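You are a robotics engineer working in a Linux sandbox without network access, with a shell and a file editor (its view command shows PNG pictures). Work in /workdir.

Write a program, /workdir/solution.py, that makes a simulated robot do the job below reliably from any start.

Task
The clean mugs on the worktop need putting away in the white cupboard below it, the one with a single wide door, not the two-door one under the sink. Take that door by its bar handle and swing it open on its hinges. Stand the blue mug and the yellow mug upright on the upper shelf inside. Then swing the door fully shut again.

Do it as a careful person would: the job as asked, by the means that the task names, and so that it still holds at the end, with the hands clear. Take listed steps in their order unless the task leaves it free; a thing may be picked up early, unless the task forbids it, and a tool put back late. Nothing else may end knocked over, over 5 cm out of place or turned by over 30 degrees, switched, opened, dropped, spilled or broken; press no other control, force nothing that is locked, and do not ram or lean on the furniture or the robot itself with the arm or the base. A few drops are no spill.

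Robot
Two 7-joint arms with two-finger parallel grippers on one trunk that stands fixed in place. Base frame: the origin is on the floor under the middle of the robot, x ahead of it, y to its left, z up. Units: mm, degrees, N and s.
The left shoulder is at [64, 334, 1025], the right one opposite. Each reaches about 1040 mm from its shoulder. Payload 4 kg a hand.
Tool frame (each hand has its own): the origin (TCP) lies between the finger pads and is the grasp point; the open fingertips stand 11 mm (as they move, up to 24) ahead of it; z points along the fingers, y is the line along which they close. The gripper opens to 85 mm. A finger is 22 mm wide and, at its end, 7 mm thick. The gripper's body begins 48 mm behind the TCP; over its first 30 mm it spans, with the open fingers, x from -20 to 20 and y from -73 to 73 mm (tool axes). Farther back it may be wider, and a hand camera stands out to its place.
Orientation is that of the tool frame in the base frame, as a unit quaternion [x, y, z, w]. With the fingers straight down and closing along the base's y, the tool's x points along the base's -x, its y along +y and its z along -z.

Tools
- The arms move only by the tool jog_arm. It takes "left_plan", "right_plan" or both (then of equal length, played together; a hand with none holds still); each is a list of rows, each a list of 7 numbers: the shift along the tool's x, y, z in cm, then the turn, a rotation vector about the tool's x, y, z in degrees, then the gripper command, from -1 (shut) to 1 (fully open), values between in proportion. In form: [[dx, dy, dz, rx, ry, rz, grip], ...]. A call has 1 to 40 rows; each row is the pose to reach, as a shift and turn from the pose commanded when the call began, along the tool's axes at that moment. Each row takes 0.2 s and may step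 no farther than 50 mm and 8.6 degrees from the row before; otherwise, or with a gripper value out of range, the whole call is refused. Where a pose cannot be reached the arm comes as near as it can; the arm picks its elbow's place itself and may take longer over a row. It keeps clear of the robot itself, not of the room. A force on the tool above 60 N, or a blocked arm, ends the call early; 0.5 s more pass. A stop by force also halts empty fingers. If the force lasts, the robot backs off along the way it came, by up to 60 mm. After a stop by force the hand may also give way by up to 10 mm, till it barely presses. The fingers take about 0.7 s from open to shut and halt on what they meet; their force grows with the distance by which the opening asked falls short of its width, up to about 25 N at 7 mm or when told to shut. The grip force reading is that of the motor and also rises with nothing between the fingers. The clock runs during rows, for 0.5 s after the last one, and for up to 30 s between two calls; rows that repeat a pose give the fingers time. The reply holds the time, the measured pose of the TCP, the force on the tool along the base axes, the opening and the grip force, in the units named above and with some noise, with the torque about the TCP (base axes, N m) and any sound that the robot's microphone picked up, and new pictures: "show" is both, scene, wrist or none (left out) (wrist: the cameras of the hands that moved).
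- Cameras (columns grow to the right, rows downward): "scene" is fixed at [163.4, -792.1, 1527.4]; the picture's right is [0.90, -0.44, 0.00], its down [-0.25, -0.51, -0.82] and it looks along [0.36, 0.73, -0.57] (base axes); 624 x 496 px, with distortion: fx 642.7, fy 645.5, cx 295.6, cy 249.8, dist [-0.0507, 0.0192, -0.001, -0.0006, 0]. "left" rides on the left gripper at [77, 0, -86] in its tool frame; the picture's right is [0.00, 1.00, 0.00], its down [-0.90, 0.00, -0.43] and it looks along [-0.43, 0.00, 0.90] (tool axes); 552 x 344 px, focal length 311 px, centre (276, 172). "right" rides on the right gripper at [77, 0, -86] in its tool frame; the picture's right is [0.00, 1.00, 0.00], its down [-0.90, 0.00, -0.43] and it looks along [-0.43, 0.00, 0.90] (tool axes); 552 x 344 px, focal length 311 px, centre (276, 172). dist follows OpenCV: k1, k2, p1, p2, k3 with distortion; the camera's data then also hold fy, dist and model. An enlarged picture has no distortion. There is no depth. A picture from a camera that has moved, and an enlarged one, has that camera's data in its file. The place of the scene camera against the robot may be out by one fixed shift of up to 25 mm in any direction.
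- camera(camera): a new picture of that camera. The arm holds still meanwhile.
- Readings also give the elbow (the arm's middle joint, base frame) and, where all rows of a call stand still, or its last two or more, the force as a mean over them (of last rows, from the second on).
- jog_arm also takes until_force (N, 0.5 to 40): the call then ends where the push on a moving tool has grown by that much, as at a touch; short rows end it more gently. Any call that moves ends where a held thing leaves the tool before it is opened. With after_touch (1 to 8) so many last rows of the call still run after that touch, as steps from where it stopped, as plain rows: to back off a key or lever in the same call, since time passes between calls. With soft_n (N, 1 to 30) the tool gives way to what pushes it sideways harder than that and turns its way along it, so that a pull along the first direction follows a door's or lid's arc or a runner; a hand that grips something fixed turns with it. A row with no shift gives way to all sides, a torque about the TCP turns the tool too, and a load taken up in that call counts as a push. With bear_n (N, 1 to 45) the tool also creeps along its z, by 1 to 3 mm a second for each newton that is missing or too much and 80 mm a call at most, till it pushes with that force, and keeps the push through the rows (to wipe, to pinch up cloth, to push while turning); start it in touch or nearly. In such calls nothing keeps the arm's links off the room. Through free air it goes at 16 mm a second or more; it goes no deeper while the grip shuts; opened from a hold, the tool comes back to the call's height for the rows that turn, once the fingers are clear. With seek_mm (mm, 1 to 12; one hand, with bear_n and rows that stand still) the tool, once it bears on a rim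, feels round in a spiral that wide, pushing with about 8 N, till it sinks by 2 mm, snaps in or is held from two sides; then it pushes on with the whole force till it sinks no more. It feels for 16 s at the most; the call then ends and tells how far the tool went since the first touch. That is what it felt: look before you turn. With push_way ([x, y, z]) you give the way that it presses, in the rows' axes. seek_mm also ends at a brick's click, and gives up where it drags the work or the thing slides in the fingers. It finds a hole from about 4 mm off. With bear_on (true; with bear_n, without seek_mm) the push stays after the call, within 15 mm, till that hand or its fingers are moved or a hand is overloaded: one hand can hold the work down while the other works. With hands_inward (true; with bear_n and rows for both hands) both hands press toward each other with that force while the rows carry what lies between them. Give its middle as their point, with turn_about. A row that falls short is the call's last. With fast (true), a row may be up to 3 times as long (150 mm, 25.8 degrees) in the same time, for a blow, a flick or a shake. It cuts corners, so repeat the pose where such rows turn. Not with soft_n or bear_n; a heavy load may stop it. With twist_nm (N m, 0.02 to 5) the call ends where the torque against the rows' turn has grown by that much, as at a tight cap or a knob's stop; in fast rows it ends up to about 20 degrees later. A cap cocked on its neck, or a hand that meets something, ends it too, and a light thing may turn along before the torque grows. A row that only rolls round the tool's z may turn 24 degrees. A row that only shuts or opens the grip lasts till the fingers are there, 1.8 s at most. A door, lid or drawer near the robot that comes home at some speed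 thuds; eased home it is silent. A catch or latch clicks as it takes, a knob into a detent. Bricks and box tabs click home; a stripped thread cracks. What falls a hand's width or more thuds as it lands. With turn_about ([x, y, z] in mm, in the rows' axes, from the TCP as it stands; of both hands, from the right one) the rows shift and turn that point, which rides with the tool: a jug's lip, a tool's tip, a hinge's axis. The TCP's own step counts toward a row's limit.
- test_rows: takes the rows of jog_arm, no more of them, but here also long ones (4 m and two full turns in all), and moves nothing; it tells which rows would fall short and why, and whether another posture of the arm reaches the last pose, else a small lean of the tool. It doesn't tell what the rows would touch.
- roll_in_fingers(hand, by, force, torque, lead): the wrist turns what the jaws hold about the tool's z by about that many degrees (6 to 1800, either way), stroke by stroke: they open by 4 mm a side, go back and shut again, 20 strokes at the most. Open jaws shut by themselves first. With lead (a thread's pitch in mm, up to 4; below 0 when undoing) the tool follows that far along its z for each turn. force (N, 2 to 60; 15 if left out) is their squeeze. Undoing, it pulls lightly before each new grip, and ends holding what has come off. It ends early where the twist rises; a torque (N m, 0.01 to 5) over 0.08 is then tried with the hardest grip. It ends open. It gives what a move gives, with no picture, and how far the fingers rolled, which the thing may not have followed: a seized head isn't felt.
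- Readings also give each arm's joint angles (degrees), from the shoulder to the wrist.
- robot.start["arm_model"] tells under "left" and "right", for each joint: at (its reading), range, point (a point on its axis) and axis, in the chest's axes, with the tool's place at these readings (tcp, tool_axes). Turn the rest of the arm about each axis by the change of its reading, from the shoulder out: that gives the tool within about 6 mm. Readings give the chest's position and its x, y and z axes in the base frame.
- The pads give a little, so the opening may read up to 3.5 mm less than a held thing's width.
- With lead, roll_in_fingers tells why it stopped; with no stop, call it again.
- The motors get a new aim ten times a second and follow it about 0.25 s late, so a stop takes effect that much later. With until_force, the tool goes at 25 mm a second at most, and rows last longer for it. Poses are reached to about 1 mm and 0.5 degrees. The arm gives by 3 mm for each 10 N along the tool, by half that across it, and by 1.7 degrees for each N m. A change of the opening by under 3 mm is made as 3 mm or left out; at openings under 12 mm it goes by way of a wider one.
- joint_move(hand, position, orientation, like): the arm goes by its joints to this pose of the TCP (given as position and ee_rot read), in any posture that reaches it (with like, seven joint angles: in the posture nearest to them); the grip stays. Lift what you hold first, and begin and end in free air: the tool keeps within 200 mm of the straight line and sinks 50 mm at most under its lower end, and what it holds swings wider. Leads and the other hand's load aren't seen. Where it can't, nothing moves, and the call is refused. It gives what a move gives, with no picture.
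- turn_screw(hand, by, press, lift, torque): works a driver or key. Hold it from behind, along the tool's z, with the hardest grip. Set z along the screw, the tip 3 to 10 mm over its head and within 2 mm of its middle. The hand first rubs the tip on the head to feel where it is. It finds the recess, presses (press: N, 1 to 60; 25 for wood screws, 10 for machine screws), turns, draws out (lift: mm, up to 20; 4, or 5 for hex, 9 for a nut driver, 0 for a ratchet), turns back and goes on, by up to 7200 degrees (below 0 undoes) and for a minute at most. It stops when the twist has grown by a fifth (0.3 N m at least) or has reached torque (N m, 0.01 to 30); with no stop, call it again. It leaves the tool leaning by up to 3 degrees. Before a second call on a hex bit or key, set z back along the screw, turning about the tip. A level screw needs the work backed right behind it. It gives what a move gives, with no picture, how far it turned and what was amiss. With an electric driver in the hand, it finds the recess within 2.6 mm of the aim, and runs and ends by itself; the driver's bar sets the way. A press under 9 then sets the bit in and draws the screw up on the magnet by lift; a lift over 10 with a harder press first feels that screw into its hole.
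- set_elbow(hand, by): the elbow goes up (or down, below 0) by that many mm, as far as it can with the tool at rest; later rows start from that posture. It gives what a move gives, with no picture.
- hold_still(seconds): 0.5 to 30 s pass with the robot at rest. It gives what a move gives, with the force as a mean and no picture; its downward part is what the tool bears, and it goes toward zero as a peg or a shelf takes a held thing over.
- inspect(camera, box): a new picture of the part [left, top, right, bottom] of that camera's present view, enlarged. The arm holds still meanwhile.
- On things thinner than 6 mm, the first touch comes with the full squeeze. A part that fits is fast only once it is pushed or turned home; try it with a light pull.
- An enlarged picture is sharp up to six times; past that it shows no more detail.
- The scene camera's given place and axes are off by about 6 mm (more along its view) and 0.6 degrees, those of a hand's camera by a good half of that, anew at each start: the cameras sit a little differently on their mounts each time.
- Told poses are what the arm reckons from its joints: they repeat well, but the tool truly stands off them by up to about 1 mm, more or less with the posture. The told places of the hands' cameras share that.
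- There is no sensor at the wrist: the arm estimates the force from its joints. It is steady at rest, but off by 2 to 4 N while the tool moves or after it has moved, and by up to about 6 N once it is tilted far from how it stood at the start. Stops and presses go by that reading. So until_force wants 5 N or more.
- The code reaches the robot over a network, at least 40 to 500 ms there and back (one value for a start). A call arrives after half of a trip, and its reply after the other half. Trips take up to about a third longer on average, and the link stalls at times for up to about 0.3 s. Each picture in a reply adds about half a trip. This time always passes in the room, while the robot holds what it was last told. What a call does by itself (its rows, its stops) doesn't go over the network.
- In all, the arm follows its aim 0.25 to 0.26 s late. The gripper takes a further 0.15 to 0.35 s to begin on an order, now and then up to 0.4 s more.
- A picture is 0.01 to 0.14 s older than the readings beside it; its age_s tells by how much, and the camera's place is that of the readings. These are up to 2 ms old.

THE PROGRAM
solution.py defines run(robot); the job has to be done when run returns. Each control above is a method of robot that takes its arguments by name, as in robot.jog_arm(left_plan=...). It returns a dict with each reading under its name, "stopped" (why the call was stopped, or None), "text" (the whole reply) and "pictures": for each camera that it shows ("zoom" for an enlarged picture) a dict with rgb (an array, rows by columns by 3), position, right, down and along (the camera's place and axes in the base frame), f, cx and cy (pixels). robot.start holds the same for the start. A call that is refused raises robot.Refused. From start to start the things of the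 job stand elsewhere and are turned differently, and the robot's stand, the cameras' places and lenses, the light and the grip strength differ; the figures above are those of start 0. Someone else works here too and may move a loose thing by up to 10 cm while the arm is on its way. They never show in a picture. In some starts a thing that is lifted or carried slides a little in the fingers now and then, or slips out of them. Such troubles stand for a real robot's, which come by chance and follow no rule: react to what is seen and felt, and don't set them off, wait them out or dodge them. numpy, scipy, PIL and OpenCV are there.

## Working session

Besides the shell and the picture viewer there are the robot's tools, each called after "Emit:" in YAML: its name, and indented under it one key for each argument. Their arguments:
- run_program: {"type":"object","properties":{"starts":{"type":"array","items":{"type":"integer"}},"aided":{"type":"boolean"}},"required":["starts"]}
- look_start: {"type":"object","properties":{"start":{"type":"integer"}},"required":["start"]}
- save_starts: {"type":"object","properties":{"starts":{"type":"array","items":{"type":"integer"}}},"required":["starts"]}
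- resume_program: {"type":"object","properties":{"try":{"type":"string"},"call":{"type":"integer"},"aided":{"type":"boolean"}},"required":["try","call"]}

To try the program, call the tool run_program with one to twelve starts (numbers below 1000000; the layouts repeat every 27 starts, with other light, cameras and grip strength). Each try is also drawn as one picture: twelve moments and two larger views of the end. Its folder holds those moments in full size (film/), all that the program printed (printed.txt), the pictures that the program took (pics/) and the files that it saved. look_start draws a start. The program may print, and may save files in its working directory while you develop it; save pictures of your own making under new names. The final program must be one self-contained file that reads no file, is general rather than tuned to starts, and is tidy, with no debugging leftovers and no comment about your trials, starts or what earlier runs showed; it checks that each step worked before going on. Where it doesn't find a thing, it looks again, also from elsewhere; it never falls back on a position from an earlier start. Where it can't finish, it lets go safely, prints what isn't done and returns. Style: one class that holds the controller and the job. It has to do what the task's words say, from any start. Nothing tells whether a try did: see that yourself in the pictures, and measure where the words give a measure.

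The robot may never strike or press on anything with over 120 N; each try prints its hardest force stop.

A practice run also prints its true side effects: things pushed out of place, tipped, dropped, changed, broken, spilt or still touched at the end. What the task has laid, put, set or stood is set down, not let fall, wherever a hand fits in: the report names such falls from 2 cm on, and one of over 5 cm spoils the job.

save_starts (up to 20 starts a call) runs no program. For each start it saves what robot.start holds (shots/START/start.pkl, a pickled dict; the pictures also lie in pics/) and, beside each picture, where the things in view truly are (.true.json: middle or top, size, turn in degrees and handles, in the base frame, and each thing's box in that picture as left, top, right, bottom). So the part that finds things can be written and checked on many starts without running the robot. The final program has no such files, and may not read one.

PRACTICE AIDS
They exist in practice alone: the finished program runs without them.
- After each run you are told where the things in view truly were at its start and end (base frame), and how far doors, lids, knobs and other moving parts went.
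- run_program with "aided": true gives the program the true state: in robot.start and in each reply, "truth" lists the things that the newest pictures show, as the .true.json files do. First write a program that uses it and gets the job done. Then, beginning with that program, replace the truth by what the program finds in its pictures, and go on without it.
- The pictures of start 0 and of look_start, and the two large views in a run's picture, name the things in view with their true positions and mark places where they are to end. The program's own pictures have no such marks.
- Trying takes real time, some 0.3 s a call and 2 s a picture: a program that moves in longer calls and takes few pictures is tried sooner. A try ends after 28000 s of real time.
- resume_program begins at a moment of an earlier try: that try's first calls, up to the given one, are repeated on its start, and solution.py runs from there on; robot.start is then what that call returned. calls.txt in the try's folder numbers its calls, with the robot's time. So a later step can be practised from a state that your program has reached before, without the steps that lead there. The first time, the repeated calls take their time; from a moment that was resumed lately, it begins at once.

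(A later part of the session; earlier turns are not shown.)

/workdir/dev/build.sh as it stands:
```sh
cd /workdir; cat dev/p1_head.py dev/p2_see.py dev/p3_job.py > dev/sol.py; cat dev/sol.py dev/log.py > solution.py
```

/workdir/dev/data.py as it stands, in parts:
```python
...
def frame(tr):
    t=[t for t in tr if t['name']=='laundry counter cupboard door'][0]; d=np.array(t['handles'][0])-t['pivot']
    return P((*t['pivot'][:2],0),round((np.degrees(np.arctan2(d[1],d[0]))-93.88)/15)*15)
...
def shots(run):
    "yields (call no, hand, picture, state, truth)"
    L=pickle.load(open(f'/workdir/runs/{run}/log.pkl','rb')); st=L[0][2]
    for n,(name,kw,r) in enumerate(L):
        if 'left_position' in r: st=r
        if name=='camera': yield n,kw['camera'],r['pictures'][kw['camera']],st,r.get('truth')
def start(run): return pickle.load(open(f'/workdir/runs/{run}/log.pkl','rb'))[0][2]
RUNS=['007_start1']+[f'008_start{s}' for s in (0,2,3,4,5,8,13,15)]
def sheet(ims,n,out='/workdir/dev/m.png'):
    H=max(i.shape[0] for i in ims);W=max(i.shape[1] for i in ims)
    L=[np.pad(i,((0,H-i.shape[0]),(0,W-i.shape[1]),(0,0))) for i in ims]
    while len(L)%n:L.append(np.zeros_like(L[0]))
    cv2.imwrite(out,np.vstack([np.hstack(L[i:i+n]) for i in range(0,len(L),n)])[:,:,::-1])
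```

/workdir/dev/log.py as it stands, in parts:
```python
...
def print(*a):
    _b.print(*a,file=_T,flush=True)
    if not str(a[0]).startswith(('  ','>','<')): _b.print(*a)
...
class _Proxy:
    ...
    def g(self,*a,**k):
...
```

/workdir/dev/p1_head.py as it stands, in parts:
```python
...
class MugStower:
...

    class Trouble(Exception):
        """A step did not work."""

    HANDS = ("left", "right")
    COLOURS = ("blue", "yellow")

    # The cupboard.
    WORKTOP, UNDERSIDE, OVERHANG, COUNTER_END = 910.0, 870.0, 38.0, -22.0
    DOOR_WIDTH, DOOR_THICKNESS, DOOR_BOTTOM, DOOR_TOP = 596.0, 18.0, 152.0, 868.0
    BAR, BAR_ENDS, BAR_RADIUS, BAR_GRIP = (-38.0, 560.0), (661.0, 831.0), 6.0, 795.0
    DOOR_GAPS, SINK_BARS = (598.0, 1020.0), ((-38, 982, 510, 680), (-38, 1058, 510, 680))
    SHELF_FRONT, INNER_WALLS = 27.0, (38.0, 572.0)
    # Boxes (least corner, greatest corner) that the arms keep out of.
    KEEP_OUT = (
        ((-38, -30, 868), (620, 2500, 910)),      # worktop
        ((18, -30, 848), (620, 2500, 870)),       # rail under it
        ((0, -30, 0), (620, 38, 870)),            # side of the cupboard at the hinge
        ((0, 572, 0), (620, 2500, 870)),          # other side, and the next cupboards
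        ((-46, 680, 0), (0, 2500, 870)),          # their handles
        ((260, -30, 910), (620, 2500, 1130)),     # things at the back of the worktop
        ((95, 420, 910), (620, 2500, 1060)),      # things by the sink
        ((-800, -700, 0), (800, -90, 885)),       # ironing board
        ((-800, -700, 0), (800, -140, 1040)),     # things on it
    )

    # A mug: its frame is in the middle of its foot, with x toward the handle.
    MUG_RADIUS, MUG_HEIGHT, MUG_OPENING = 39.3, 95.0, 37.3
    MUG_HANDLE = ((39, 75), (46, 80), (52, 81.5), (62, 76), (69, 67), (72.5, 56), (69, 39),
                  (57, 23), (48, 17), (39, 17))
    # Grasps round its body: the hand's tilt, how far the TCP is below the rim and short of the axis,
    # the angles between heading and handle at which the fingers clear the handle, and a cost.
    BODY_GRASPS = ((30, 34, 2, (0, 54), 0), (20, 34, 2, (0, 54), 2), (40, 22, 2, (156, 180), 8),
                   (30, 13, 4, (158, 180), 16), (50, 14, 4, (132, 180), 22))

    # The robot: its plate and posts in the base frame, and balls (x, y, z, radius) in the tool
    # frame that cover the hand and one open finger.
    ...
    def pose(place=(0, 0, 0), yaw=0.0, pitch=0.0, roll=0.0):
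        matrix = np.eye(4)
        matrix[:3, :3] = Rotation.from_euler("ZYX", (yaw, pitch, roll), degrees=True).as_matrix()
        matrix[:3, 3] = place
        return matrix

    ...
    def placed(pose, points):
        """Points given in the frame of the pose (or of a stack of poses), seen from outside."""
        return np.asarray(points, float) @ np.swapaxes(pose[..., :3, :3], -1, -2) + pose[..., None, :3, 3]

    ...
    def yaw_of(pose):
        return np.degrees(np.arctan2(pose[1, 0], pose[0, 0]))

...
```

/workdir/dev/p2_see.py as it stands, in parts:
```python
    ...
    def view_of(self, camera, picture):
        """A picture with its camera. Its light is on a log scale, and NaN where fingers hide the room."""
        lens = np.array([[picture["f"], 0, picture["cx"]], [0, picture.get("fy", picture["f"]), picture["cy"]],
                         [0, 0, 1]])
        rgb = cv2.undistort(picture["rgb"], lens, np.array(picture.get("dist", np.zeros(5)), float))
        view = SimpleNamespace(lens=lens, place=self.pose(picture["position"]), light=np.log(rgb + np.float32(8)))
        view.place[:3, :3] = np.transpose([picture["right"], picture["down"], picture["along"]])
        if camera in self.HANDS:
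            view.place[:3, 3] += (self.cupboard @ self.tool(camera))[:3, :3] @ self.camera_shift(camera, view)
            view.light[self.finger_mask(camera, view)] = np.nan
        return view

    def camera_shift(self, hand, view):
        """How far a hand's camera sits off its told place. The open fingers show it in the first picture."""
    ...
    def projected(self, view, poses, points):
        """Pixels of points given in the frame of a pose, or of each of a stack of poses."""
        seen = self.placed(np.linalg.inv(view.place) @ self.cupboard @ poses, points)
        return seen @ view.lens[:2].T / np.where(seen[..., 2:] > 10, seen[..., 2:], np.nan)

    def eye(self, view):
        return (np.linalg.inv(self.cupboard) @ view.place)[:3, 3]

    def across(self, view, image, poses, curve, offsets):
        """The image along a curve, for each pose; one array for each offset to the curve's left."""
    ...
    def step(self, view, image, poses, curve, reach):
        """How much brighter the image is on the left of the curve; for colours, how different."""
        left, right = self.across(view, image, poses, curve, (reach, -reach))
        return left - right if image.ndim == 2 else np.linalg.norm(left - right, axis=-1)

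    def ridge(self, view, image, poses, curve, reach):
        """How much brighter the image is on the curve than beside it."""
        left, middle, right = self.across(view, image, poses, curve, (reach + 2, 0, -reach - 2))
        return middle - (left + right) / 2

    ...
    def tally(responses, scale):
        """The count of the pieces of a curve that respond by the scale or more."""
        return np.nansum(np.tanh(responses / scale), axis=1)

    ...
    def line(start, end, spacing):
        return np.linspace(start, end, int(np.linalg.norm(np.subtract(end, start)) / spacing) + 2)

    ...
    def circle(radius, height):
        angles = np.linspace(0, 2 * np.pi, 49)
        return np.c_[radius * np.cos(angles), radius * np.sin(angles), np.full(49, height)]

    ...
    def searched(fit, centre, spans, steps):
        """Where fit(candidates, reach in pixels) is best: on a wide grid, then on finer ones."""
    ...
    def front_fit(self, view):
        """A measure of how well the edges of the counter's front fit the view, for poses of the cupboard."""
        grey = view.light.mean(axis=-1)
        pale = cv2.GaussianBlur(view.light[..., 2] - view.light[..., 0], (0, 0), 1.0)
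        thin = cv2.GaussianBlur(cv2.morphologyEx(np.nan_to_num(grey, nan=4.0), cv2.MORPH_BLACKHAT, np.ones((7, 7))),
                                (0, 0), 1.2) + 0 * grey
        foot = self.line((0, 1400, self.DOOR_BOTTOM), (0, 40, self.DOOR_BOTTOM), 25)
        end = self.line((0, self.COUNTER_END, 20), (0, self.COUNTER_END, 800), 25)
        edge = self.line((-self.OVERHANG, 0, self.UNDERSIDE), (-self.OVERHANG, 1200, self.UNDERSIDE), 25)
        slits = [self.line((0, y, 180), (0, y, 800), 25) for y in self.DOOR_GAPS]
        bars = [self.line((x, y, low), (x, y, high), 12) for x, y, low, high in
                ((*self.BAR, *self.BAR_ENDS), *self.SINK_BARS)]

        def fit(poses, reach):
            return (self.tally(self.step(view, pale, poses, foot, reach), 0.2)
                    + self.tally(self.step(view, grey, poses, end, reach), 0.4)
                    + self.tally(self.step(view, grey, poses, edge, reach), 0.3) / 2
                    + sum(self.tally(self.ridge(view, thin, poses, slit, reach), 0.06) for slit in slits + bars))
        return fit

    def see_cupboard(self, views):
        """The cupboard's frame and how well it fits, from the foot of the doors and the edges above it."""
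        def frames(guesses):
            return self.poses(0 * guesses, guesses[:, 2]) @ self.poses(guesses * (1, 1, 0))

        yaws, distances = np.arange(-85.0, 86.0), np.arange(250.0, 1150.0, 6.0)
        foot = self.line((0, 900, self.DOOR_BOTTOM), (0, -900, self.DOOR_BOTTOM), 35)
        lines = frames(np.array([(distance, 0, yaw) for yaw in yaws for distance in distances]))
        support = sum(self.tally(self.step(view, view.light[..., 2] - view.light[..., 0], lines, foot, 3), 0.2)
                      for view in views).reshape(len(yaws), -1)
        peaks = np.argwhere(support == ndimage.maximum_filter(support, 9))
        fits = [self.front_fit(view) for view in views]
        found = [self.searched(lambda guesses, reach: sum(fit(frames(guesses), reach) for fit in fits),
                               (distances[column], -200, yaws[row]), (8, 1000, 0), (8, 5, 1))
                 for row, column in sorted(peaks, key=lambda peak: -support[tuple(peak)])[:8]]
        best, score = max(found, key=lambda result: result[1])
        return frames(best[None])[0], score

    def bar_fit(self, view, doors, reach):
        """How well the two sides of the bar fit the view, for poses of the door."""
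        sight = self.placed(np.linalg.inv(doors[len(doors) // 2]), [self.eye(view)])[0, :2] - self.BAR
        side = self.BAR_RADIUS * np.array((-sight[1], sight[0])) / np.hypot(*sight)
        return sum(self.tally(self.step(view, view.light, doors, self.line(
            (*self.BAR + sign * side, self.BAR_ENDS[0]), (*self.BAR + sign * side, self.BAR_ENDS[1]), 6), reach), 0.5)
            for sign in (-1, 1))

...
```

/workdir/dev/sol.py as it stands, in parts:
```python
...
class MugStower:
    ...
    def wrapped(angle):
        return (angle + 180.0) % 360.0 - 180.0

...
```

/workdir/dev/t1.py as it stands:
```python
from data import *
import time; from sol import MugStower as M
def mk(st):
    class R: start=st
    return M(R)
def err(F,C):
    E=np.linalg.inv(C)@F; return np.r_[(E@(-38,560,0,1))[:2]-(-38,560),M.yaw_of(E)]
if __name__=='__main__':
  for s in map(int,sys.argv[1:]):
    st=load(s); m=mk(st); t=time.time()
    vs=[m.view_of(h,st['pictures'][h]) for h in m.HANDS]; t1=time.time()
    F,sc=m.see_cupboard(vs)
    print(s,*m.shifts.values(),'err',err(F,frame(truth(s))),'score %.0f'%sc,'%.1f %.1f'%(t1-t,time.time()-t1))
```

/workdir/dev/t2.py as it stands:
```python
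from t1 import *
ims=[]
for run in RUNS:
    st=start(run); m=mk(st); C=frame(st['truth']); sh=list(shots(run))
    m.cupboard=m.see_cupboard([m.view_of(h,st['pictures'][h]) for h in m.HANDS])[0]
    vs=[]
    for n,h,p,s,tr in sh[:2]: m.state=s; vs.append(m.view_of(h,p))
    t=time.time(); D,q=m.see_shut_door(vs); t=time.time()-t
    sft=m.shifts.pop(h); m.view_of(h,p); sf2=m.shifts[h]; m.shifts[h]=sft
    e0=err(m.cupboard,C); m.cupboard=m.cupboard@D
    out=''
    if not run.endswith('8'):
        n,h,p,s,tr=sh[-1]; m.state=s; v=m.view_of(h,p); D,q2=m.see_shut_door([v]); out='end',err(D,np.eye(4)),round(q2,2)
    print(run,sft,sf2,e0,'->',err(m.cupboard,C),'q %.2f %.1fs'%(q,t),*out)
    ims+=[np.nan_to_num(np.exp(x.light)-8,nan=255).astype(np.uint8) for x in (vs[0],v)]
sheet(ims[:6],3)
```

```bash
cd /workdir/dev; python - <<'E'
s=open('p2_see.py').read()
s=s.replace("""= np.nan
        return view
""","""= np.nan
        view.grey, view.pale = view.light.mean(axis=-1), view.light[..., 2] - view.light[..., 0]
        return view
""")
s=s.replace("""        grey = view.light.mean(axis=-1)
        pale = cv2.GaussianBlur(view.light[..., 2] - view.light[..., 0], (0, 0), 1.0)
        thin = cv2.GaussianBlur(cv2.morphologyEx(np.nan_to_num(grey, nan=4.0), cv2.MORPH_BLACKHAT, np.ones((7, 7))),
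                                (0, 0), 1.2) + 0 * grey
""","""        thin = cv2.morphologyEx(np.nan_to_num(view.grey, nan=4.0), cv2.MORPH_BLACKHAT, np.ones((7, 7)))
        thin = np.where(np.isnan(view.grey), np.nan, cv2.GaussianBlur(thin, (0, 0), 1.2))
""")
s=s.replace("view, pale, poses","view, view.pale, poses").replace("view, grey, poses","view, view.grey, poses").replace("view, view.light[..., 2] - view.light[..., 0], lines","view, view.pale, lines")
s=s.replace("self.line((0, y, 180), (0, y, 800), 25)","self.line((2, y, 180), (2, y, 800), 25)")
s=s[:s.index("    def bar_fit(")]+'''    def bar_fit(self, view, doors):
        """The share of the bar that shows, for poses of the shut door. It mirrors the brown floor."""
        sight = self.eye(view)[:2] - self.BAR
        side = np.array((-sight[1], sight[0], 0)) / np.hypot(*sight)
        axis = self.line((*self.BAR, self.BAR_ENDS[0] + 4), (*self.BAR, self.BAR_ENDS[1] - 6), 5)
        bands = [self.across(view, view.pale, doors, axis + offset * side, (0,))[0] for offset in (-8, -3, 3, 8)]
        return self.tally(np.minimum(bands[0] - bands[1], bands[3] - bands[2]), 0.1) / len(axis)

    def see_shut_door(self, views):
        """The shut door's pose, from close views of its bar. None if the bar does not show."""
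        def doors(guesses):
            about_bar = self.poses((*self.BAR, 0) + guesses * (1, 1, 0), guesses[:, 2])
            return about_bar @ self.pose((*np.negative(self.BAR), 0))

        fronts = [self.front_fit(view) for view in views]
        best, _ = self.searched(
            lambda guesses, reach: sum(front(doors(guesses), reach) + 80 * self.bar_fit(view, doors(guesses))
                                       for view, front in zip(views, fronts)), (0, 0, 0), (30, 30, 1.5), (2, 2, 0.75))
        door = doors(best[None])
        return door[0] if np.mean([self.bar_fit(view, door) for view in views]) > 0.45 else None

    def see_door_angle(self, view):
        """The open door's angle, from the outline of its top seen from above. None if that does not show."""
        back, wide, top = self.DOOR_THICKNESS, self.DOOR_WIDTH, self.DOOR_TOP
        edges = (self.line((back, 470, top), (back, wide, top), 3), self.line((back, wide, top), (0, wide, top), 3))
        foot = self.line((0, wide, self.DOOR_BOTTOM), (0, 300, self.DOOR_BOTTOM), 10)

        def fit(angles, reach):
            doors = self.poses(np.zeros((len(angles), 3)), angles)
            return (sum(self.tally(self.step(view, view.light[..., 2], doors, edge, reach), 0.5) for edge in edges)
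                    + self.tally(self.step(view, view.light[..., 2], doors, foot, reach), 0.5) / 2)
        (angle,), score = self.searched(fit, (self.door_angle,), (12,), (0.1,))
        return angle if score > 22 else None

    def see_shelf(self, view):
        """The height of the upper shelf, from its front edge with the dark under it. None if it does not show."""
        edge = self.line((self.SHELF_FRONT, self.INNER_WALLS[1] - 30, -self.SHELF_THICKNESS),
                         (self.SHELF_FRONT, self.INNER_WALLS[0] + 30, -self.SHELF_THICKNESS), 8)
        (height,), score = self.searched(
            lambda heights, reach: self.tally(
                self.step(view, view.grey, self.poses(heights * (0, 0, 1)), edge, 2.0), 0.2), (520,), (200,), (2,))
        return height if score > 15 else None

    # ---------------------------------------------------------------- seeing the mugs

    @staticmethod
    def tint(view, colour):
        """How strongly each pixel has the colour; from 0.5 on it is a mug's glaze."""
        red, green, blue = np.moveaxis(view.light, -1, 0)
        if colour == "blue":
            return (blue - green) / 0.8
        return np.minimum((green - blue) / 1.5, 0.5 + 3 * (0.45 - np.abs(red - green)))

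    def mug_outline(self, view, mug):
        """Which pixels the glaze of a mug at this pose would cover."""
        canvas = np.zeros(view.grey.shape, np.uint8)
        handle = [(reach, 0, height) for reach, height in self.MUG_HANDLE]
        top, foot, opening, handle = (
            np.nan_to_num(16 * self.projected(view, mug, points), nan=-1e5).astype(np.int32) for points in (
                self.circle(self.MUG_RADIUS, self.MUG_HEIGHT), self.circle(self.MUG_RADIUS - 2, 2),
                self.circle(self.MUG_OPENING, self.MUG_HEIGHT), handle))
        width = 11 * view.lens[0, 0] / np.linalg.norm(self.eye(view) - self.placed(mug, [(60, 0, 60)]))
        cv2.polylines(canvas, [handle], False, 1, max(1, round(width)), shift=4)
        cv2.fillConvexPoly(canvas, cv2.convexHull(np.vstack([top, foot])), 1, shift=4)
        cv2.fillConvexPoly(canvas, opening, 0, shift=4)
        return canvas

    def handle_fit(self, view, mugs):
        """How well the handle's sides show against whatever is behind them, the mug included."""
        bow = np.array([(reach, 0, height) for reach, height in self.MUG_HANDLE[1:6]], float)
        bow = np.vstack([self.line(*ends, 3) for ends in zip(bow, bow[1:] - (0, 0, 0.1))])
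        return sum(self.tally(self.step(view, view.light, mugs, bow + (0, side, 0), 2.0), 0.6) for side in (-6, 6))

    def see_mug(self, view, colour, surface):
        """The pose of the mug of this colour, standing upright on a surface at that height; else None."""
        glaze = np.nan_to_num(np.clip(4 * self.tint(view, colour) - 2, -1, 1)).astype(np.float32)
        _, labels, stats, centres = cv2.connectedComponentsWithStats(
            cv2.morphologyEx(np.uint8(glaze > 0), cv2.MORPH_CLOSE, np.ones((5, 5))))
        found = []
        for label in 1 + np.argsort(-stats[1:, cv2.CC_STAT_AREA])[:2]:
            sight = (np.linalg.inv(self.cupboard) @ view.place)[:3, :3] @ np.linalg.solve(view.lens, (*centres[label], 1))
            reach = (surface + 45 - self.eye(view)[2]) / sight[2]
            if 0 < reach < 1000 and stats[label, cv2.CC_STAT_AREA] * (reach / view.lens[0, 0]) ** 2 > 500:
                mug = self.fitted_mug(view, glaze, (*(self.eye(view) + reach * sight)[:2], surface))
                drawn, seen = (self.mug_outline(view, mug) > 0) & (glaze != 0), (labels == label) & (glaze > 0)
                found.append((np.sum(drawn & (glaze > 0)) / max(np.sum(drawn | seen), 1), mug))
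        overlap, mug = max(found, key=lambda result: result[0], default=(0, None))
        self.overlap = overlap
        return mug if overlap > 0.6 else None

    def fitted_mug(self, view, glaze, place):
        def cover(mugs):
            return np.array([cv2.sumElems(cv2.copyTo(glaze, self.mug_outline(view, mug)))[0] for mug in mugs])

        yaw = 0.0
        for pace, turns in ((12, np.arange(0, 360, 8)), (4, np.arange(0, 360, 5)), (1.5, np.arange(-8, 9, 2)), (0.6, (0,))):
            places = np.add(place, [(x * pace, y * pace, 0) for x in range(-3, 4) for y in range(-3, 4)])
            place = places[np.argmax(cover(self.poses(places, yaw)))]
            mugs = self.poses([place] * len(turns), np.add(yaw, turns))
            pixel = np.linalg.norm(self.eye(view) - place) / view.lens[0, 0]
            yaw += turns[np.argmax(cover(mugs) * pixel ** 2 + 20 * self.handle_fit(view, mugs))]
        return self.pose(place, yaw)

    def see_held_mug(self, view, colour, expected, heading):
        """The pose of a mug between the fingers, from its rim and the dark bottom inside; else None.

        The pads let it slide down, forward or back and pitch, so only these are searched.
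        """
        rim = expected @ self.pose((0, 0, self.MUG_HEIGHT), heading - self.yaw_of(expected))
        tint = cv2.GaussianBlur(self.tint(view, colour), (0, 0), 1.2)

        def mugs(guesses):
            moved = self.poses(np.c_[guesses[:, 0], 0 * guesses[:, 0], guesses[:, 1]], guesses[:, 2], "y")
            return rim @ moved @ np.linalg.inv(rim) @ expected

        def parts(guesses, reach):
            poses = mugs(guesses)
            return (self.tally(self.ridge(view, tint, poses, self.circle(self.MUG_RIM, self.MUG_HEIGHT), reach), 0.12),
                    self.tally(-self.step(view, view.grey, poses, self.circle(*self.MUG_BOTTOM), reach), 0.3))
        best, _ = self.searched(lambda guesses, reach: sum(parts(guesses, reach)), (0, -18, 0), (20, 28, 24), (1.2, 2, 3))
        self.parts = parts(best[None], 2.0)
        return mugs(best[None])[0] if min(parts(best[None], 2.0)) > 8 else None
'''
open('p2_see.py','w').write(s)
h=open('p1_head.py').read()
h=h.replace("910.0, 870.0, 38.0, -22.0","910.0, 868.0, 39.0, -22.0").replace("SHELF_FRONT, INNER_WALLS = 27.0,","SHELF_FRONT, SHELF_THICKNESS, INNER_WALLS = 27.0, 18.0,")
h=h.replace("    MUG_HANDLE =","    MUG_RIM, MUG_BOTTOM = 38.3, (34.0, 6.0)\n    MUG_HANDLE =")
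open('p1_head.py','w').write(h)
E
sh build.sh; cat > t5.py <<'E'
from t1 import *
def labelled(run):
    "purpose of each camera call, from the trace"
    out={};cur=None;n=0
    for l in open(f'/workdir/runs/{run}/trace.txt'):
        w=l.split()
        if w[0].isdigit(): n=int(w[0]); out[n+1]=cur
        elif w[0]=='>' :
            cur=w[1:]
            if w[1] in('see_mug','check_door'): out[n+1]=cur
            if w[1] in ('carry','set_down'): cur=['held',col]
            if w[1]=='see_mug': col=w[3]
    return out
def each(kinds):
    for run in RUNS:
        st=start(run); m=mk(st); C=frame(st['truth']); lab=labelled(run)
        [m.view_of(h,st['pictures'][h]) for h in m.HANDS]; m.cupboard=C
        for n,h,p,s,tr in shots(run):
            if lab.get(n) and lab[n][0] in kinds:
                m.state=s; yield run,n,lab[n],m,h,m.view_of(h,p),tr
def rgb(v): return np.nan_to_num(np.exp(v.light)-8,nan=255).clip(0,255).astype(np.uint8)
if __name__=='__main__':
    for run,n,lab,m,h,v,tr in each(('check_door','measure_shelf')):
        if lab[0]=='measure_shelf': print(run,'shelf',m.see_shelf(v)); continue
        a=[t for t in tr if t['name']=='laundry counter cupboard door'][0]['now']
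        if a>5: m.door_angle=a+4; r=m.see_door_angle(v); print(run,'door',a,r and round(r,1),end='; ')
        else: D=m.see_shut_door([v]); print('shut',D is not None and err(D,np.eye(4)))
E
python t5.py; python t2.py 2>&1 | head -3
```

```text
007_start1 door 82.8 82.8; 007_start1 shelf 527.0
007_start1 door 82.8 82.8; shut [-0.2  0.2  0.5]
008_start0 door 78.7 78.7; 008_start0 shelf 529.5
008_start0 door 78.7 78.7; shut [-1.  -1.  -0.2]
008_start2 door 65.1 64.9; 008_start2 shelf 539.0
008_start2 door 65.1 64.9; shut [ 3.  -0.5 -0.5]
008_start3 door 82.8 82.8; 008_start3 shelf 529.0
008_start3 door 82.8 82.9; shut [ 0.2  1.  -0.1]
008_start4 door 82.8 82.6; 008_start4 shelf 535.5
008_start4 door 82.8 82.7; shut [ 1.2 -1.  -0.1]
008_start5 door 75.9 75.7; 008_start5 shelf 535.0
008_start5 door 75.9 75.7; shut [-0.2  0.   0. ]
008_start8 door 69.6 69.5; 008_start8 shelf 528.0
008_start13 door 82.9 82.9; 008_start13 shelf 531.5
008_start13 door 82.9 82.9; shut [-2.   0.2  0. ]
008_start15 door 82.8 82.5; 008_start15 shelf 531.75
008_start15 door 82.8 82.6; shut [ 0.8 -1.5 -0.2]
Traceback (most recent call last):
  File "/workdir/dev/t2.py", line 8, in <module>
    t=time.time(); D,q=m.see_shut_door(vs); t=time.time()-t
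```

```bash
cd /workdir/dev; python - <<'E'
s=open('p2_see.py').read()
a=s.index('        """The height of the upper shelf'); b=s.index("    # ---------------------------------------------------------------- seeing the mugs")
s=s[:a]+'''        """The height of the upper shelf, from the two edges of its front. None if they do not show."""
        edges = [self.line((self.SHELF_FRONT, self.INNER_WALLS[1] - 30, z), (self.SHELF_FRONT, self.INNER_WALLS[0] + 30, z), 8)
                 for z in (0, -self.SHELF_THICKNESS)]

        def fit(heights, _):
            shelves = self.poses(heights * (0, 0, 1))
            return sum(self.tally(self.step(view, view.grey, shelves, edge, 1.5), 0.2) for edge in edges)
        (height,), score = self.searched(fit, (self.UNDERSIDE - 300,), (220,), (2,))
        self.parts = score
        return height if score > 25 else None

'''+s[b:]
open('p2_see.py','w').write(s)
E
sh build.sh; cat > t6.py <<'E'
from t5 import *
import time
if 's' in sys.argv[1]: print([(m.see_shelf(v),round(m.parts)) for run,n,lab,m,h,v,tr in each(('measure_shelf',))])
bad=[];R={}
if 'm' in sys.argv[1]:
  for run,n,lab,m,h,v,tr in each(('find_mugs','see_mug')):
    ms=mugs(tr,m.cupboard)
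    for col in (m.COLOURS if lab[0]=='find_mugs' else [lab[2]]):
        tool=m.tool(h); z=910 if tool[2,3]>900 else 520
        near=min(np.linalg.norm(q[:3,3]+(0,0,70)-tool[:3,3]) for q,_ in ms)
        if lab[0]=='see_mug' and near<50: continue
        if lab[0]=='find_mugs' and "'%s'"%col not in ' '.join(lab): continue
        t=time.time(); g=m.see_mug(v,col,z); t=time.time()-t
        kind='survey' if lab[0]=='find_mugs' else 'shelf' if z<900 else 'near' if near<90 else 'far'
        if g is None: e=np.full(3,np.nan)
        else:
            q=min(ms,key=lambda q:np.linalg.norm(q[0][:3,3]-g[:3,3]))[0]; e=np.r_[g[:2,3]-q[:2,3],m.wrapped(m.yaw_of(g)-m.yaw_of(q))]
        R.setdefault(kind,[]).append(np.r_[e,m.overlap*100,t*10])
        if not (abs(e)<(4,4,6)).all() or m.overlap<.7:
            print(run,n,col,kind,e,'%.2f'%m.overlap); im=rgb(v)
            if g is not None: cv2.drawContours(im,cv2.findContours(m.mug_outline(v,g),cv2.RETR_LIST,cv2.CHAIN_APPROX_NONE)[0],-1,(255,0,0),1)
            bad.append(im)
  for k,r in R.items(): print(k,len(r),np.nanmean(r,0),np.nanstd(r,0),np.nanmin(r,0),np.nanmax(r,0))
  if bad: sheet(bad[:9],3)
E
python t6.py sm
```

```text
[(np.float64(522.25), 76), (np.float64(527.25), 47), (np.float64(523.25), 70), (np.float64(525.75), 74), (np.float64(533.5), 31), (np.float64(530.0), 50), (np.float64(525.75), 41), (np.float64(528.0), 81), (None, 19)]
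007_start1 30 blue survey [nan nan nan] 0.56
007_start1 34 blue far [nan nan nan] 0.00
007_start1 36 blue near [nan nan nan] 0.00
007_start1 54 blue shelf [nan nan nan] 0.00
007_start1 64 yellow near [nan nan nan] 0.29
007_start1 81 yellow far [-1.6  0.2  1. ] 0.68
007_start1 83 yellow near [nan nan nan] 0.24
007_start1 95 yellow far [nan nan nan] 0.58
007_start1 105 yellow near [ 0.2 -0.6 -2. ] 0.69
007_start1 123 yellow shelf [ 0.4 -0.7  2. ] 0.65
008_start0 30 blue survey [nan nan nan] 0.33
008_start0 34 blue far [ 2.  -1.8  1. ] 0.61
008_start0 36 blue near [nan nan nan] 0.30
008_start0 54 blue shelf [nan nan nan] 0.55
008_start0 62 yellow far [ 3.1  1.1 -2. ] 0.68
008_start0 64 yellow near [nan nan nan] 0.45
008_start0 82 yellow shelf [nan nan nan] 0.45
008_start2 29 blue survey [nan nan nan] 0.33
008_start2 33 blue far [nan nan nan] 0.19
008_start2 35 blue near [nan nan nan] 0.00
008_start2 53 blue shelf [nan nan nan] 0.00
008_start2 57 yellow survey [ 7.3 -2.7 -1. ] 0.81
008_start2 61 yellow far [ 0.7 -4.9  1. ] 0.83
008_start2 63 yellow near [-0.1 -4.2  0. ] 0.74
008_start3 30 blue survey [  0.6   0.5 102. ] 0.67
008_start3 34 blue far [ 0.1 -0.5 63. ] 0.66
008_start3 36 blue near [nan nan nan] 0.34
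008_start3 54 blue shelf [nan nan nan] 0.47
008_start3 82 yellow shelf [-0.7 -0.6 -1. ] 0.66
008_start4 30 blue survey [nan nan nan] 0.40
008_start4 30 yellow survey [6.4 1.8 0. ] 0.83
008_start4 34 yellow far [ 5.6  3.3 -5. ] 0.85
008_start4 36 yellow near [ 3.6  5.5 27. ] 0.70
008_start4 54 yellow shelf [ 7.4  4.7 38. ] 0.82
008_start4 58 blue survey [nan nan nan] 0.42
008_start4 62 blue far [nan nan nan] 0.00
008_start4 64 blue near [nan nan nan] 0.00
008_start4 82 blue shelf [nan nan nan] 0.00
008_start5 30 blue survey [nan nan nan] 0.45
008_start5 30 yellow survey [ 4.6  1.  -0. ] 0.84
008_start5 34 yellow far [ 0.7  4.4 -4. ] 0.84
008_start5 36 yellow near [-1.1  4.5 82. ] 0.70
008_start5 54 yellow shelf [ 4.6  3.5 -3. ] 0.75
008_start5 58 blue survey [nan nan nan] 0.46
008_start5 62 blue far [nan nan nan] 0.57
008_start5 64 blue near [nan nan nan] 0.00
008_start5 82 blue shelf [nan nan nan] 0.51
008_start8 29 blue survey [nan nan nan] 0.22
008_start8 33 blue far [nan nan nan] 0.57
008_start8 35 blue near [nan nan nan] 0.31
008_start8 53 blue shelf [nan nan nan] 0.53
008_start8 61 yellow far [-0.3 -2.4 -1. ] 0.62
008_start8 63 yellow near [nan nan nan] 0.45
008_start13 30 blue survey [ -1.2   2.2 135. ] 0.71
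008_start13 34 blue far [nan nan nan] 0.36
008_start13 38 blue survey [nan nan nan] 0.59
008_start13 42 blue far [nan nan nan] 0.05
008_start13 44 blue near [nan nan nan] 0.00
008_start13 62 blue shelf [nan nan nan] 0.00
008_start13 72 yellow near [nan nan nan] 0.53
008_start13 90 yellow shelf [nan nan nan] 0.31
008_start15 30 blue survey [nan nan nan] 0.57
008_start15 34 blue far [nan nan nan] 0.00
008_start15 36 blue near [nan nan nan] 0.00
008_start15 54 blue shelf [nan nan nan] 0.00
008_start15 62 yellow far [nan nan nan] 0.28
008_start15 64 yellow near [nan nan nan] 0.30
survey 32 [ 1.1  0.6 11.2 68.1  0.8] [ 2.7  1.6 34.3 18.4  0. ] [-3.1 -2.7 -2.  21.6  0.8] [  7.3   3.  135.   85.6   0.8]
far 25 [ 0.4  0.1  3.9 55.7  0.8] [ 2.   2.2 15.9 29.2  0.4] [-2.5 -4.9 -5.   0.   0. ] [ 5.6  4.4 63.  87.3  1.6]
near 21 [ 0.3  0.7 18.  35.9  0.6] [ 1.7  3.4 30.3 27.9  0.4] [-1.6 -4.2 -2.   0.   0. ] [ 3.6  5.5 82.  77.5  1.6]
shelf 17 [ 2.2  0.5  6.3 42.9  0.6] [ 2.8  2.7 14.3 30.7  0.4] [-0.7 -3.2 -3.   0.   0. ] [ 7.4  4.7 38.  84.3  0.9]
```

```bash
cd /workdir/dev; cat > t7.py <<'E'
from t5 import *
H={k:np.zeros((300,300)) for k in 'byo'}; ims=[]
for run,n,lab,m,h,v,tr in each(('find_mugs','see_mug')):
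    al=np.zeros(v.grey.shape,np.uint8); r,g,b=np.moveaxis(v.light,-1,0); ok=~np.isnan(r)
    def add(k,sel):
        H[k]+=np.histogram2d((g-r)[sel&ok],(b-g)[sel&ok],300,[(-1.5,1.5),(-2,1)])[0]
    for q,_ in mugs(tr,m.cupboard):
        if (q[2,3]>900)!=(m.tool(h)[2,3]>900): continue
        o=m.mug_outline(v,q); al|=o; e=cv2.erode(o,np.ones((5,5)))>0
        if (e&ok).sum()>50: add('b' if np.nanmedian((b-g)[e])>0 else 'y',e)
    add('o',cv2.dilate(al,np.ones((21,21)))==0)
    if (run,n) in (('007_start1',36),('008_start2',35),('008_start4',82),('008_start8',29),('008_start15',62)):
        im=rgb(v); cv2.drawContours(im,cv2.findContours(al,cv2.RETR_LIST,cv2.CHAIN_APPROX_NONE)[0],-1,(255,0,0),1); ims.append(im)
im=np.stack([np.log1p(H[k]/3)/np.log1p(H[k].max()/3) for k in 'yob'],-1); im=cv2.resize((im**.7*255).astype(np.uint8),(552,344),interpolation=cv2.INTER_AREA)
for x in (-1.5,-1,-.5,0,.25,.5): cv2.putText(im,'|%g'%x,(int((x+2)/3*552)-2,338),0,.4,(255,255,255))
for y in (-1,-.5,0,.5,1): cv2.putText(im,'-%g'%y,(0,int((y+1.5)/3*344)+4),0,.4,(255,255,255))
sheet([im]+ims,3)
E
python t7.py
```

```text
(no output)
```

View /workdir/dev/m.png

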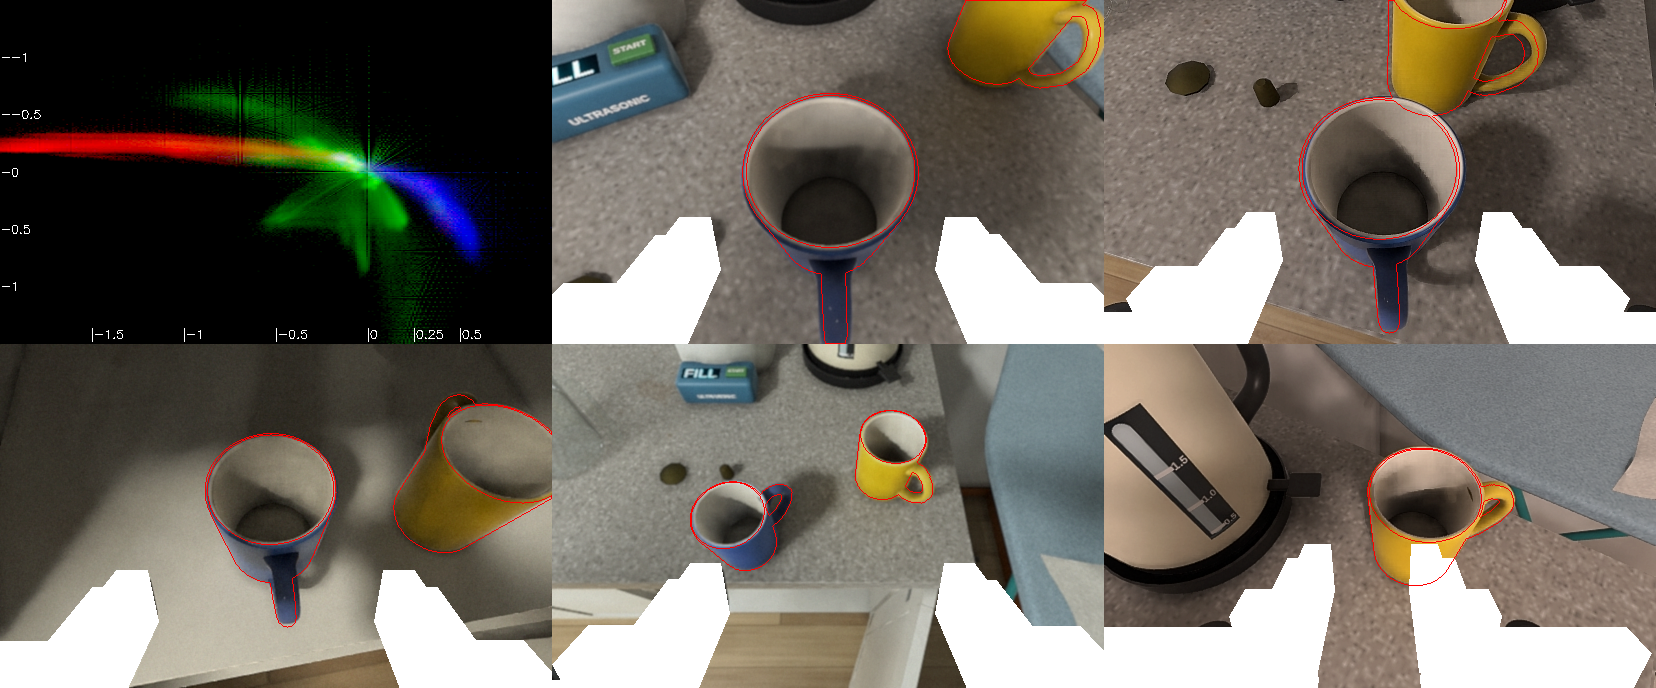

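```bash
cd /workdir/dev; python - <<'E'
s=open('p2_see.py').read()
a=s.index('    @staticmethod\n    def tint('); b=s.index("    def mug_outline(")
s=s[:a]+'''    @staticmethod
    def tint(view, colour):
        """How strongly each pixel has the colour, against the greys round it. Above 1 it is a mug's glaze."""
        chroma = np.diff(cv2.GaussianBlur(view.light, (0, 0), 0.7), axis=-1)
        greys = chroma[np.abs(chroma).max(axis=-1) < 0.25]
        green, blue = np.moveaxis(chroma - (np.median(greys, axis=0) if len(greys) else 0), -1, 0)
        if colour == "blue":
            return (blue - 0.55 * np.maximum(green - 0.1, 0)) / 0.12
        return (-blue - 3 * np.maximum(np.abs(green + 0.1) - 0.15, 0)) / 0.45

'''+s[b:]
a=s.index('    def see_mug(')
s=s[:a]+'''    def mouth_fit(self, view, tint, mugs, reach):
        """How well the coloured rim, and the dark bottom inside it, fit the view."""
        rim, lip = (self.circle(radius, self.MUG_HEIGHT) for radius in (self.MUG_RIM, self.MUG_OPENING))
        return (self.tally(self.ridge(view, tint, mugs, rim, reach), 0.5) / 2
                + self.tally(-self.step(view, tint, mugs, lip, reach), 0.5) / 2,
                self.tally(-self.step(view, view.grey, mugs, self.circle(*self.MUG_BOTTOM), reach), 0.3))

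    def see_mug(self, view, colour, surface):
        """The pose of the mug of this colour, standing upright on a surface at that height; else None."""
        tint = self.tint(view, colour)
        glaze = np.nan_to_num(np.clip(2 * tint - 2, -1, 1)).astype(np.float32)
        _, labels, stats, centres = cv2.connectedComponentsWithStats(
            cv2.morphologyEx(np.uint8(glaze > 0), cv2.MORPH_CLOSE, np.ones((5, 5))))
        found = []
        for label in 1 + np.argsort(-stats[1:, cv2.CC_STAT_AREA])[:3]:
            sight = (np.linalg.inv(self.cupboard) @ view.place)[:3, :3] @ np.linalg.solve(view.lens, (*centres[label], 1))
            reach = (surface + 55 - self.eye(view)[2]) / sight[2]
            if 0 < reach < 1000 and stats[label, cv2.CC_STAT_AREA] * (reach / view.lens[0, 0]) ** 2 > 400:
                mug = self.fitted_mug(view, tint, glaze, (*(self.eye(view) + reach * sight)[:2], surface))
                drawn, seen = (self.mug_outline(view, mug) > 0) & (glaze != 0), (labels == label) & (glaze > 0)
                overlap = np.sum(drawn & (glaze > 0)) / max(np.sum(drawn | seen), 1)
                found.append((overlap, self.mouth_fit(view, tint, mug[None], 2.0)[0][0], mug))
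        overlap, rim, mug = max(found, key=lambda result: result[0] * result[1], default=(0, 0, None))
        self.overlap = overlap; self.rim = rim
        return mug if overlap > 0.3 and rim > 12 else None

    def fitted_mug(self, view, tint, glaze, place):
        """Fit the mug's outline to the patch of glaze, then its mouth to the edges, then its handle."""
        def cover(mugs):
            pixel = np.linalg.norm(self.eye(view) - place) / view.lens[0, 0]
            return np.array([cv2.sumElems(cv2.copyTo(glaze, self.mug_outline(view, mug)))[0] for mug in mugs]) * pixel ** 2

        def best_yaw(yaws):
            mugs = self.poses([place] * len(yaws), yaws)
            return yaws[np.argmax(cover(mugs) + 20 * self.handle_fit(view, mugs))]

        yaw = 0.0
        for pace in (14, 5):
            places = np.add(place, [(x * pace, y * pace, 0) for x in range(-3, 4) for y in range(-3, 4)])
            place = places[np.argmax(cover(self.poses(places, yaw)))]
            yaw = best_yaw(np.arange(0.0, 360.0, 10.0))
        shift, _ = self.searched(lambda shifts, reach: sum(self.mouth_fit(view, tint, self.poses(place + shifts), reach)),
                                 (0, 0, 0), (16, 16, 0), (1.5, 1.5, 1.5))
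        surface, place = place[2], place + shift
        return self.pose((*place[:2], surface), best_yaw(np.arange(0.0, 360.0, 2.0)))

    def see_held_mug(self, view, colour, expected, heading):
        """The pose of a mug between the fingers, from its mouth; else None.

        The pads let it slide down, forward or back and pitch, so only these are searched.
        """
        rim = expected @ self.pose((0, 0, self.MUG_HEIGHT), heading - self.yaw_of(expected))
        tint = self.tint(view, colour)

        def mugs(guesses):
            return rim @ self.poses(guesses[:, :3], guesses[:, 3], "y") @ np.linalg.inv(rim) @ expected

        best, _ = self.searched(lambda guesses, reach: sum(self.mouth_fit(view, tint, mugs(guesses), reach)),
                                (0, 0, -18, 0), (20, 0, 28, 24), (1.2, 1, 2, 3))
        self.parts = np.ravel(self.mouth_fit(view, tint, mugs(best[None]), 2.0))
        return mugs(best[None])[0] if min(self.parts) > 8 else None
'''
open('p2_see.py','w').write(s)
E
sh build.sh
cat > t8.py <<'E'
from t5 import *
R=[]
for run,n,lab,m,h,v,tr in each(('held',)):
    tool=m.tool(h); q,t=min(mugs(tr,m.cupboard),key=lambda q:np.linalg.norm(q[0][:3,3]+(0,0,70)-tool[:3,3]))
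    if t>1.5 or m.state[h+'_grip_width']<70 or n%3: continue
    tint=m.tint(v,lab[1])
    def f(g,r,which):
        ps=q@m.poses(np.c_[g[:,:2],np.zeros(len(g))]); return ps
    # rim: free place, fixed radius ; bottom: radius and height given the rim's place
    sh,_=m.searched(lambda g,r:m.mouth_fit(v,tint,m.poses(g)@q,r)[0],(0,0,0),(6,6,6),(1,1,1)); q2=m.pose(sh)@q
    best=max((m.tally(-m.step(v,v.grey,q2[None],m.circle(r,z),1.5),.5)[0],r,z) for r in np.arange(28,38,.5) for z in range(0,20))
    R.append(np.r_[sh,best,m.mouth_fit(v,tint,q2[None],2)[0]])
print(len(R),np.median(R,0),np.std(R,0),np.min(R,0))
E
python t8.py; sed -i 's/m.overlap\*100,t\*10\]/m.overlap*100,m.rim,t*10]/; s/ or m.overlap<.7/ or m.overlap<.4/; s/(4,4,6)/(6,6,8)/; s/.%.2f.%m.overlap)/"%.2f %.0f"%(m.overlap,m.rim))/' t6.py; python t6.py m
```

```text
35 [ 0.4 -1.   1.6 29.6 33.5 11.  19.3] [ 1.6  1.3  2.2 11.3  1.3  4.8  5.9] [-3.  -2.5 -0.2  6.6 31.5  0.   7.4]
007_start1 30 blue survey [-6.4 -0.1 -3. ] 0.75 29
007_start1 36 blue near [nan nan nan] 0.34 4
007_start1 64 yellow near [nan nan nan] 0.04 0
007_start1 73 yellow far [-6.5  1.8  5. ] 0.76 23
007_start1 77 yellow survey [-8.3  1.5  1. ] 0.72 23
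007_start1 83 yellow near [nan nan nan] 0.46 1
007_start1 123 yellow shelf [nan nan nan] 0.62 10
008_start0 30 yellow survey [nan nan nan] 0.39 1
008_start0 34 blue far [nan nan nan] 0.75 10
008_start0 54 blue shelf [nan nan nan] 0.70 8
008_start0 58 yellow survey [nan nan nan] 0.36 4
008_start0 62 yellow far [nan nan nan] 0.60 8
008_start0 64 yellow near [nan nan nan] 0.25 6
008_start0 82 yellow shelf [nan nan nan] 0.59 10
008_start2 29 yellow survey [-7.9  1.   5. ] 0.74 23
008_start2 57 yellow survey [-2.3 -3.6  9. ] 0.75 24
008_start2 61 yellow far [nan nan nan] 0.55 2
008_start2 63 yellow near [nan nan nan] 0.65 1
008_start3 30 yellow survey [-9.5  4.  -2. ] 0.72 23
008_start3 34 blue far [nan nan nan] 0.77 6
008_start3 54 blue shelf [nan nan nan] 0.76 12
008_start3 58 yellow survey [-9.4  4.5 -0. ] 0.71 21
008_start4 30 blue survey [5.2 7.2 0. ] 0.80 23
008_start4 30 yellow survey [nan nan nan] 0.36 4
008_start4 34 yellow far [nan nan nan] 0.70 11
008_start4 36 yellow near [nan nan nan] 0.34 -2
008_start4 54 yellow shelf [nan nan nan] 0.66 1
008_start4 58 blue survey [4.9 6.7 0. ] 0.78 21
008_start5 30 yellow survey [nan nan nan] 0.46 3
008_start5 34 yellow far [nan nan nan] 0.52 2
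008_start5 36 yellow near [nan nan nan] 0.49 4
008_start5 54 yellow shelf [nan nan nan] 0.69 6
008_start5 82 blue shelf [nan nan nan] 0.69 5
008_start8 29 yellow survey [-7.4 -0.3  2. ] 0.72 23
008_start8 33 blue far [nan nan nan] 0.73 12
008_start8 53 blue shelf [nan nan nan] 0.72 8
008_start8 63 yellow near [nan nan nan] 0.09 0
008_start13 30 yellow survey [-6.1  6.9 -2. ] 0.69 24
008_start13 44 blue near [nan nan nan] 0.02 -1
008_start13 66 yellow survey [-6.   6.7 -2. ] 0.70 24
008_start13 72 yellow near [nan nan nan] 0.29 3
008_start15 30 yellow survey [-6.5  3.   4. ] 0.69 22
008_start15 58 yellow survey [-6.6  0.3  4. ] 0.70 22
008_start15 62 yellow far [nan nan nan] 0.33 2
008_start15 64 yellow near [nan nan nan] 0.42 1
008_start15 76 yellow far [nan nan nan] 0.28 1
008_start15 84 yellow far [nan nan nan] 0.74 9
survey 32 [-3.4  2.2  1.5 71.5 21.   1.2] [ 4.   3.1  2.7 13.2  8.8  0.2] [-9.5 -3.6 -3.  35.5  1.   1.2] [ 5.2  7.2  9.  88.8 38.1  2.2]
far 25 [-1.6  0.4  0.1 71.7 20.7  1.4] [ 1.8  1.7  1.7 15.  14.8  0.3] [-6.5 -2.8 -2.  28.4  1.1  1.2] [ 0.6  2.6  5.  87.6 43.1  2.4]
near 21 [ 0.2 -1.1  0.4 55.1 16.2  1.3] [ 1.4  0.9  1.4 29.2 16.3  0.2] [-1.9 -2.6 -1.   1.7 -1.5  1.2] [ 2.6  0.8  3.  89.6 43.7  2.3]
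shelf 17 [-1.7 -0.6  0.1 72.8 20.4  1.2] [ 1.2  0.8  1.   9.1 15.   0. ] [-3.1 -1.5 -1.  54.6  1.   1.2] [ 0.2  0.9  2.  86.  42.8  1.3]
```

```bash
cd /workdir/dev; cat > t9.py <<'E'
from t5 import *
ims=[];k=0
for run,n,lab,m,h,v,tr in each(('held','see_mug')):
    k+=1
    if k%9: continue
    tool=m.tool(h); q,t=min(mugs(tr,m.cupboard),key=lambda q:np.linalg.norm(q[0][:3,3]+(0,0,70)-tool[:3,3]))
    hd=np.degrees(np.arctan2(tool[1,2],tool[0,2])); q=m.pose(q[:3,3],hd)
    A,Rr=np.meshgrid(np.radians(np.arange(180,-180,-1.)),np.arange(46,30,-.2))
    uv=m.projected(v,q,np.stack([Rr*np.cos(A),Rr*np.sin(A),0*A+95],-1).reshape(-1,3)).reshape(*A.shape,2).astype(np.float32)
    im=cv2.remap(rgb(v),uv,None,cv2.INTER_LINEAR); cv2.putText(im,'%s %d %s %.0f'%(run[4:],n,lab[0],np.linalg.norm(m.eye(v)-q[:3,3]-(0,0,95))),(2,12),0,.4,(255,0,0))
    im[30,::6]=(0,255,0); im[45,::6]=(0,255,0)
    ims.append(np.pad(im,((0,4),(0,4),(0,0))))
sheet(ims[:24],4)
E
python t9.py
```

```text
(no output)
```

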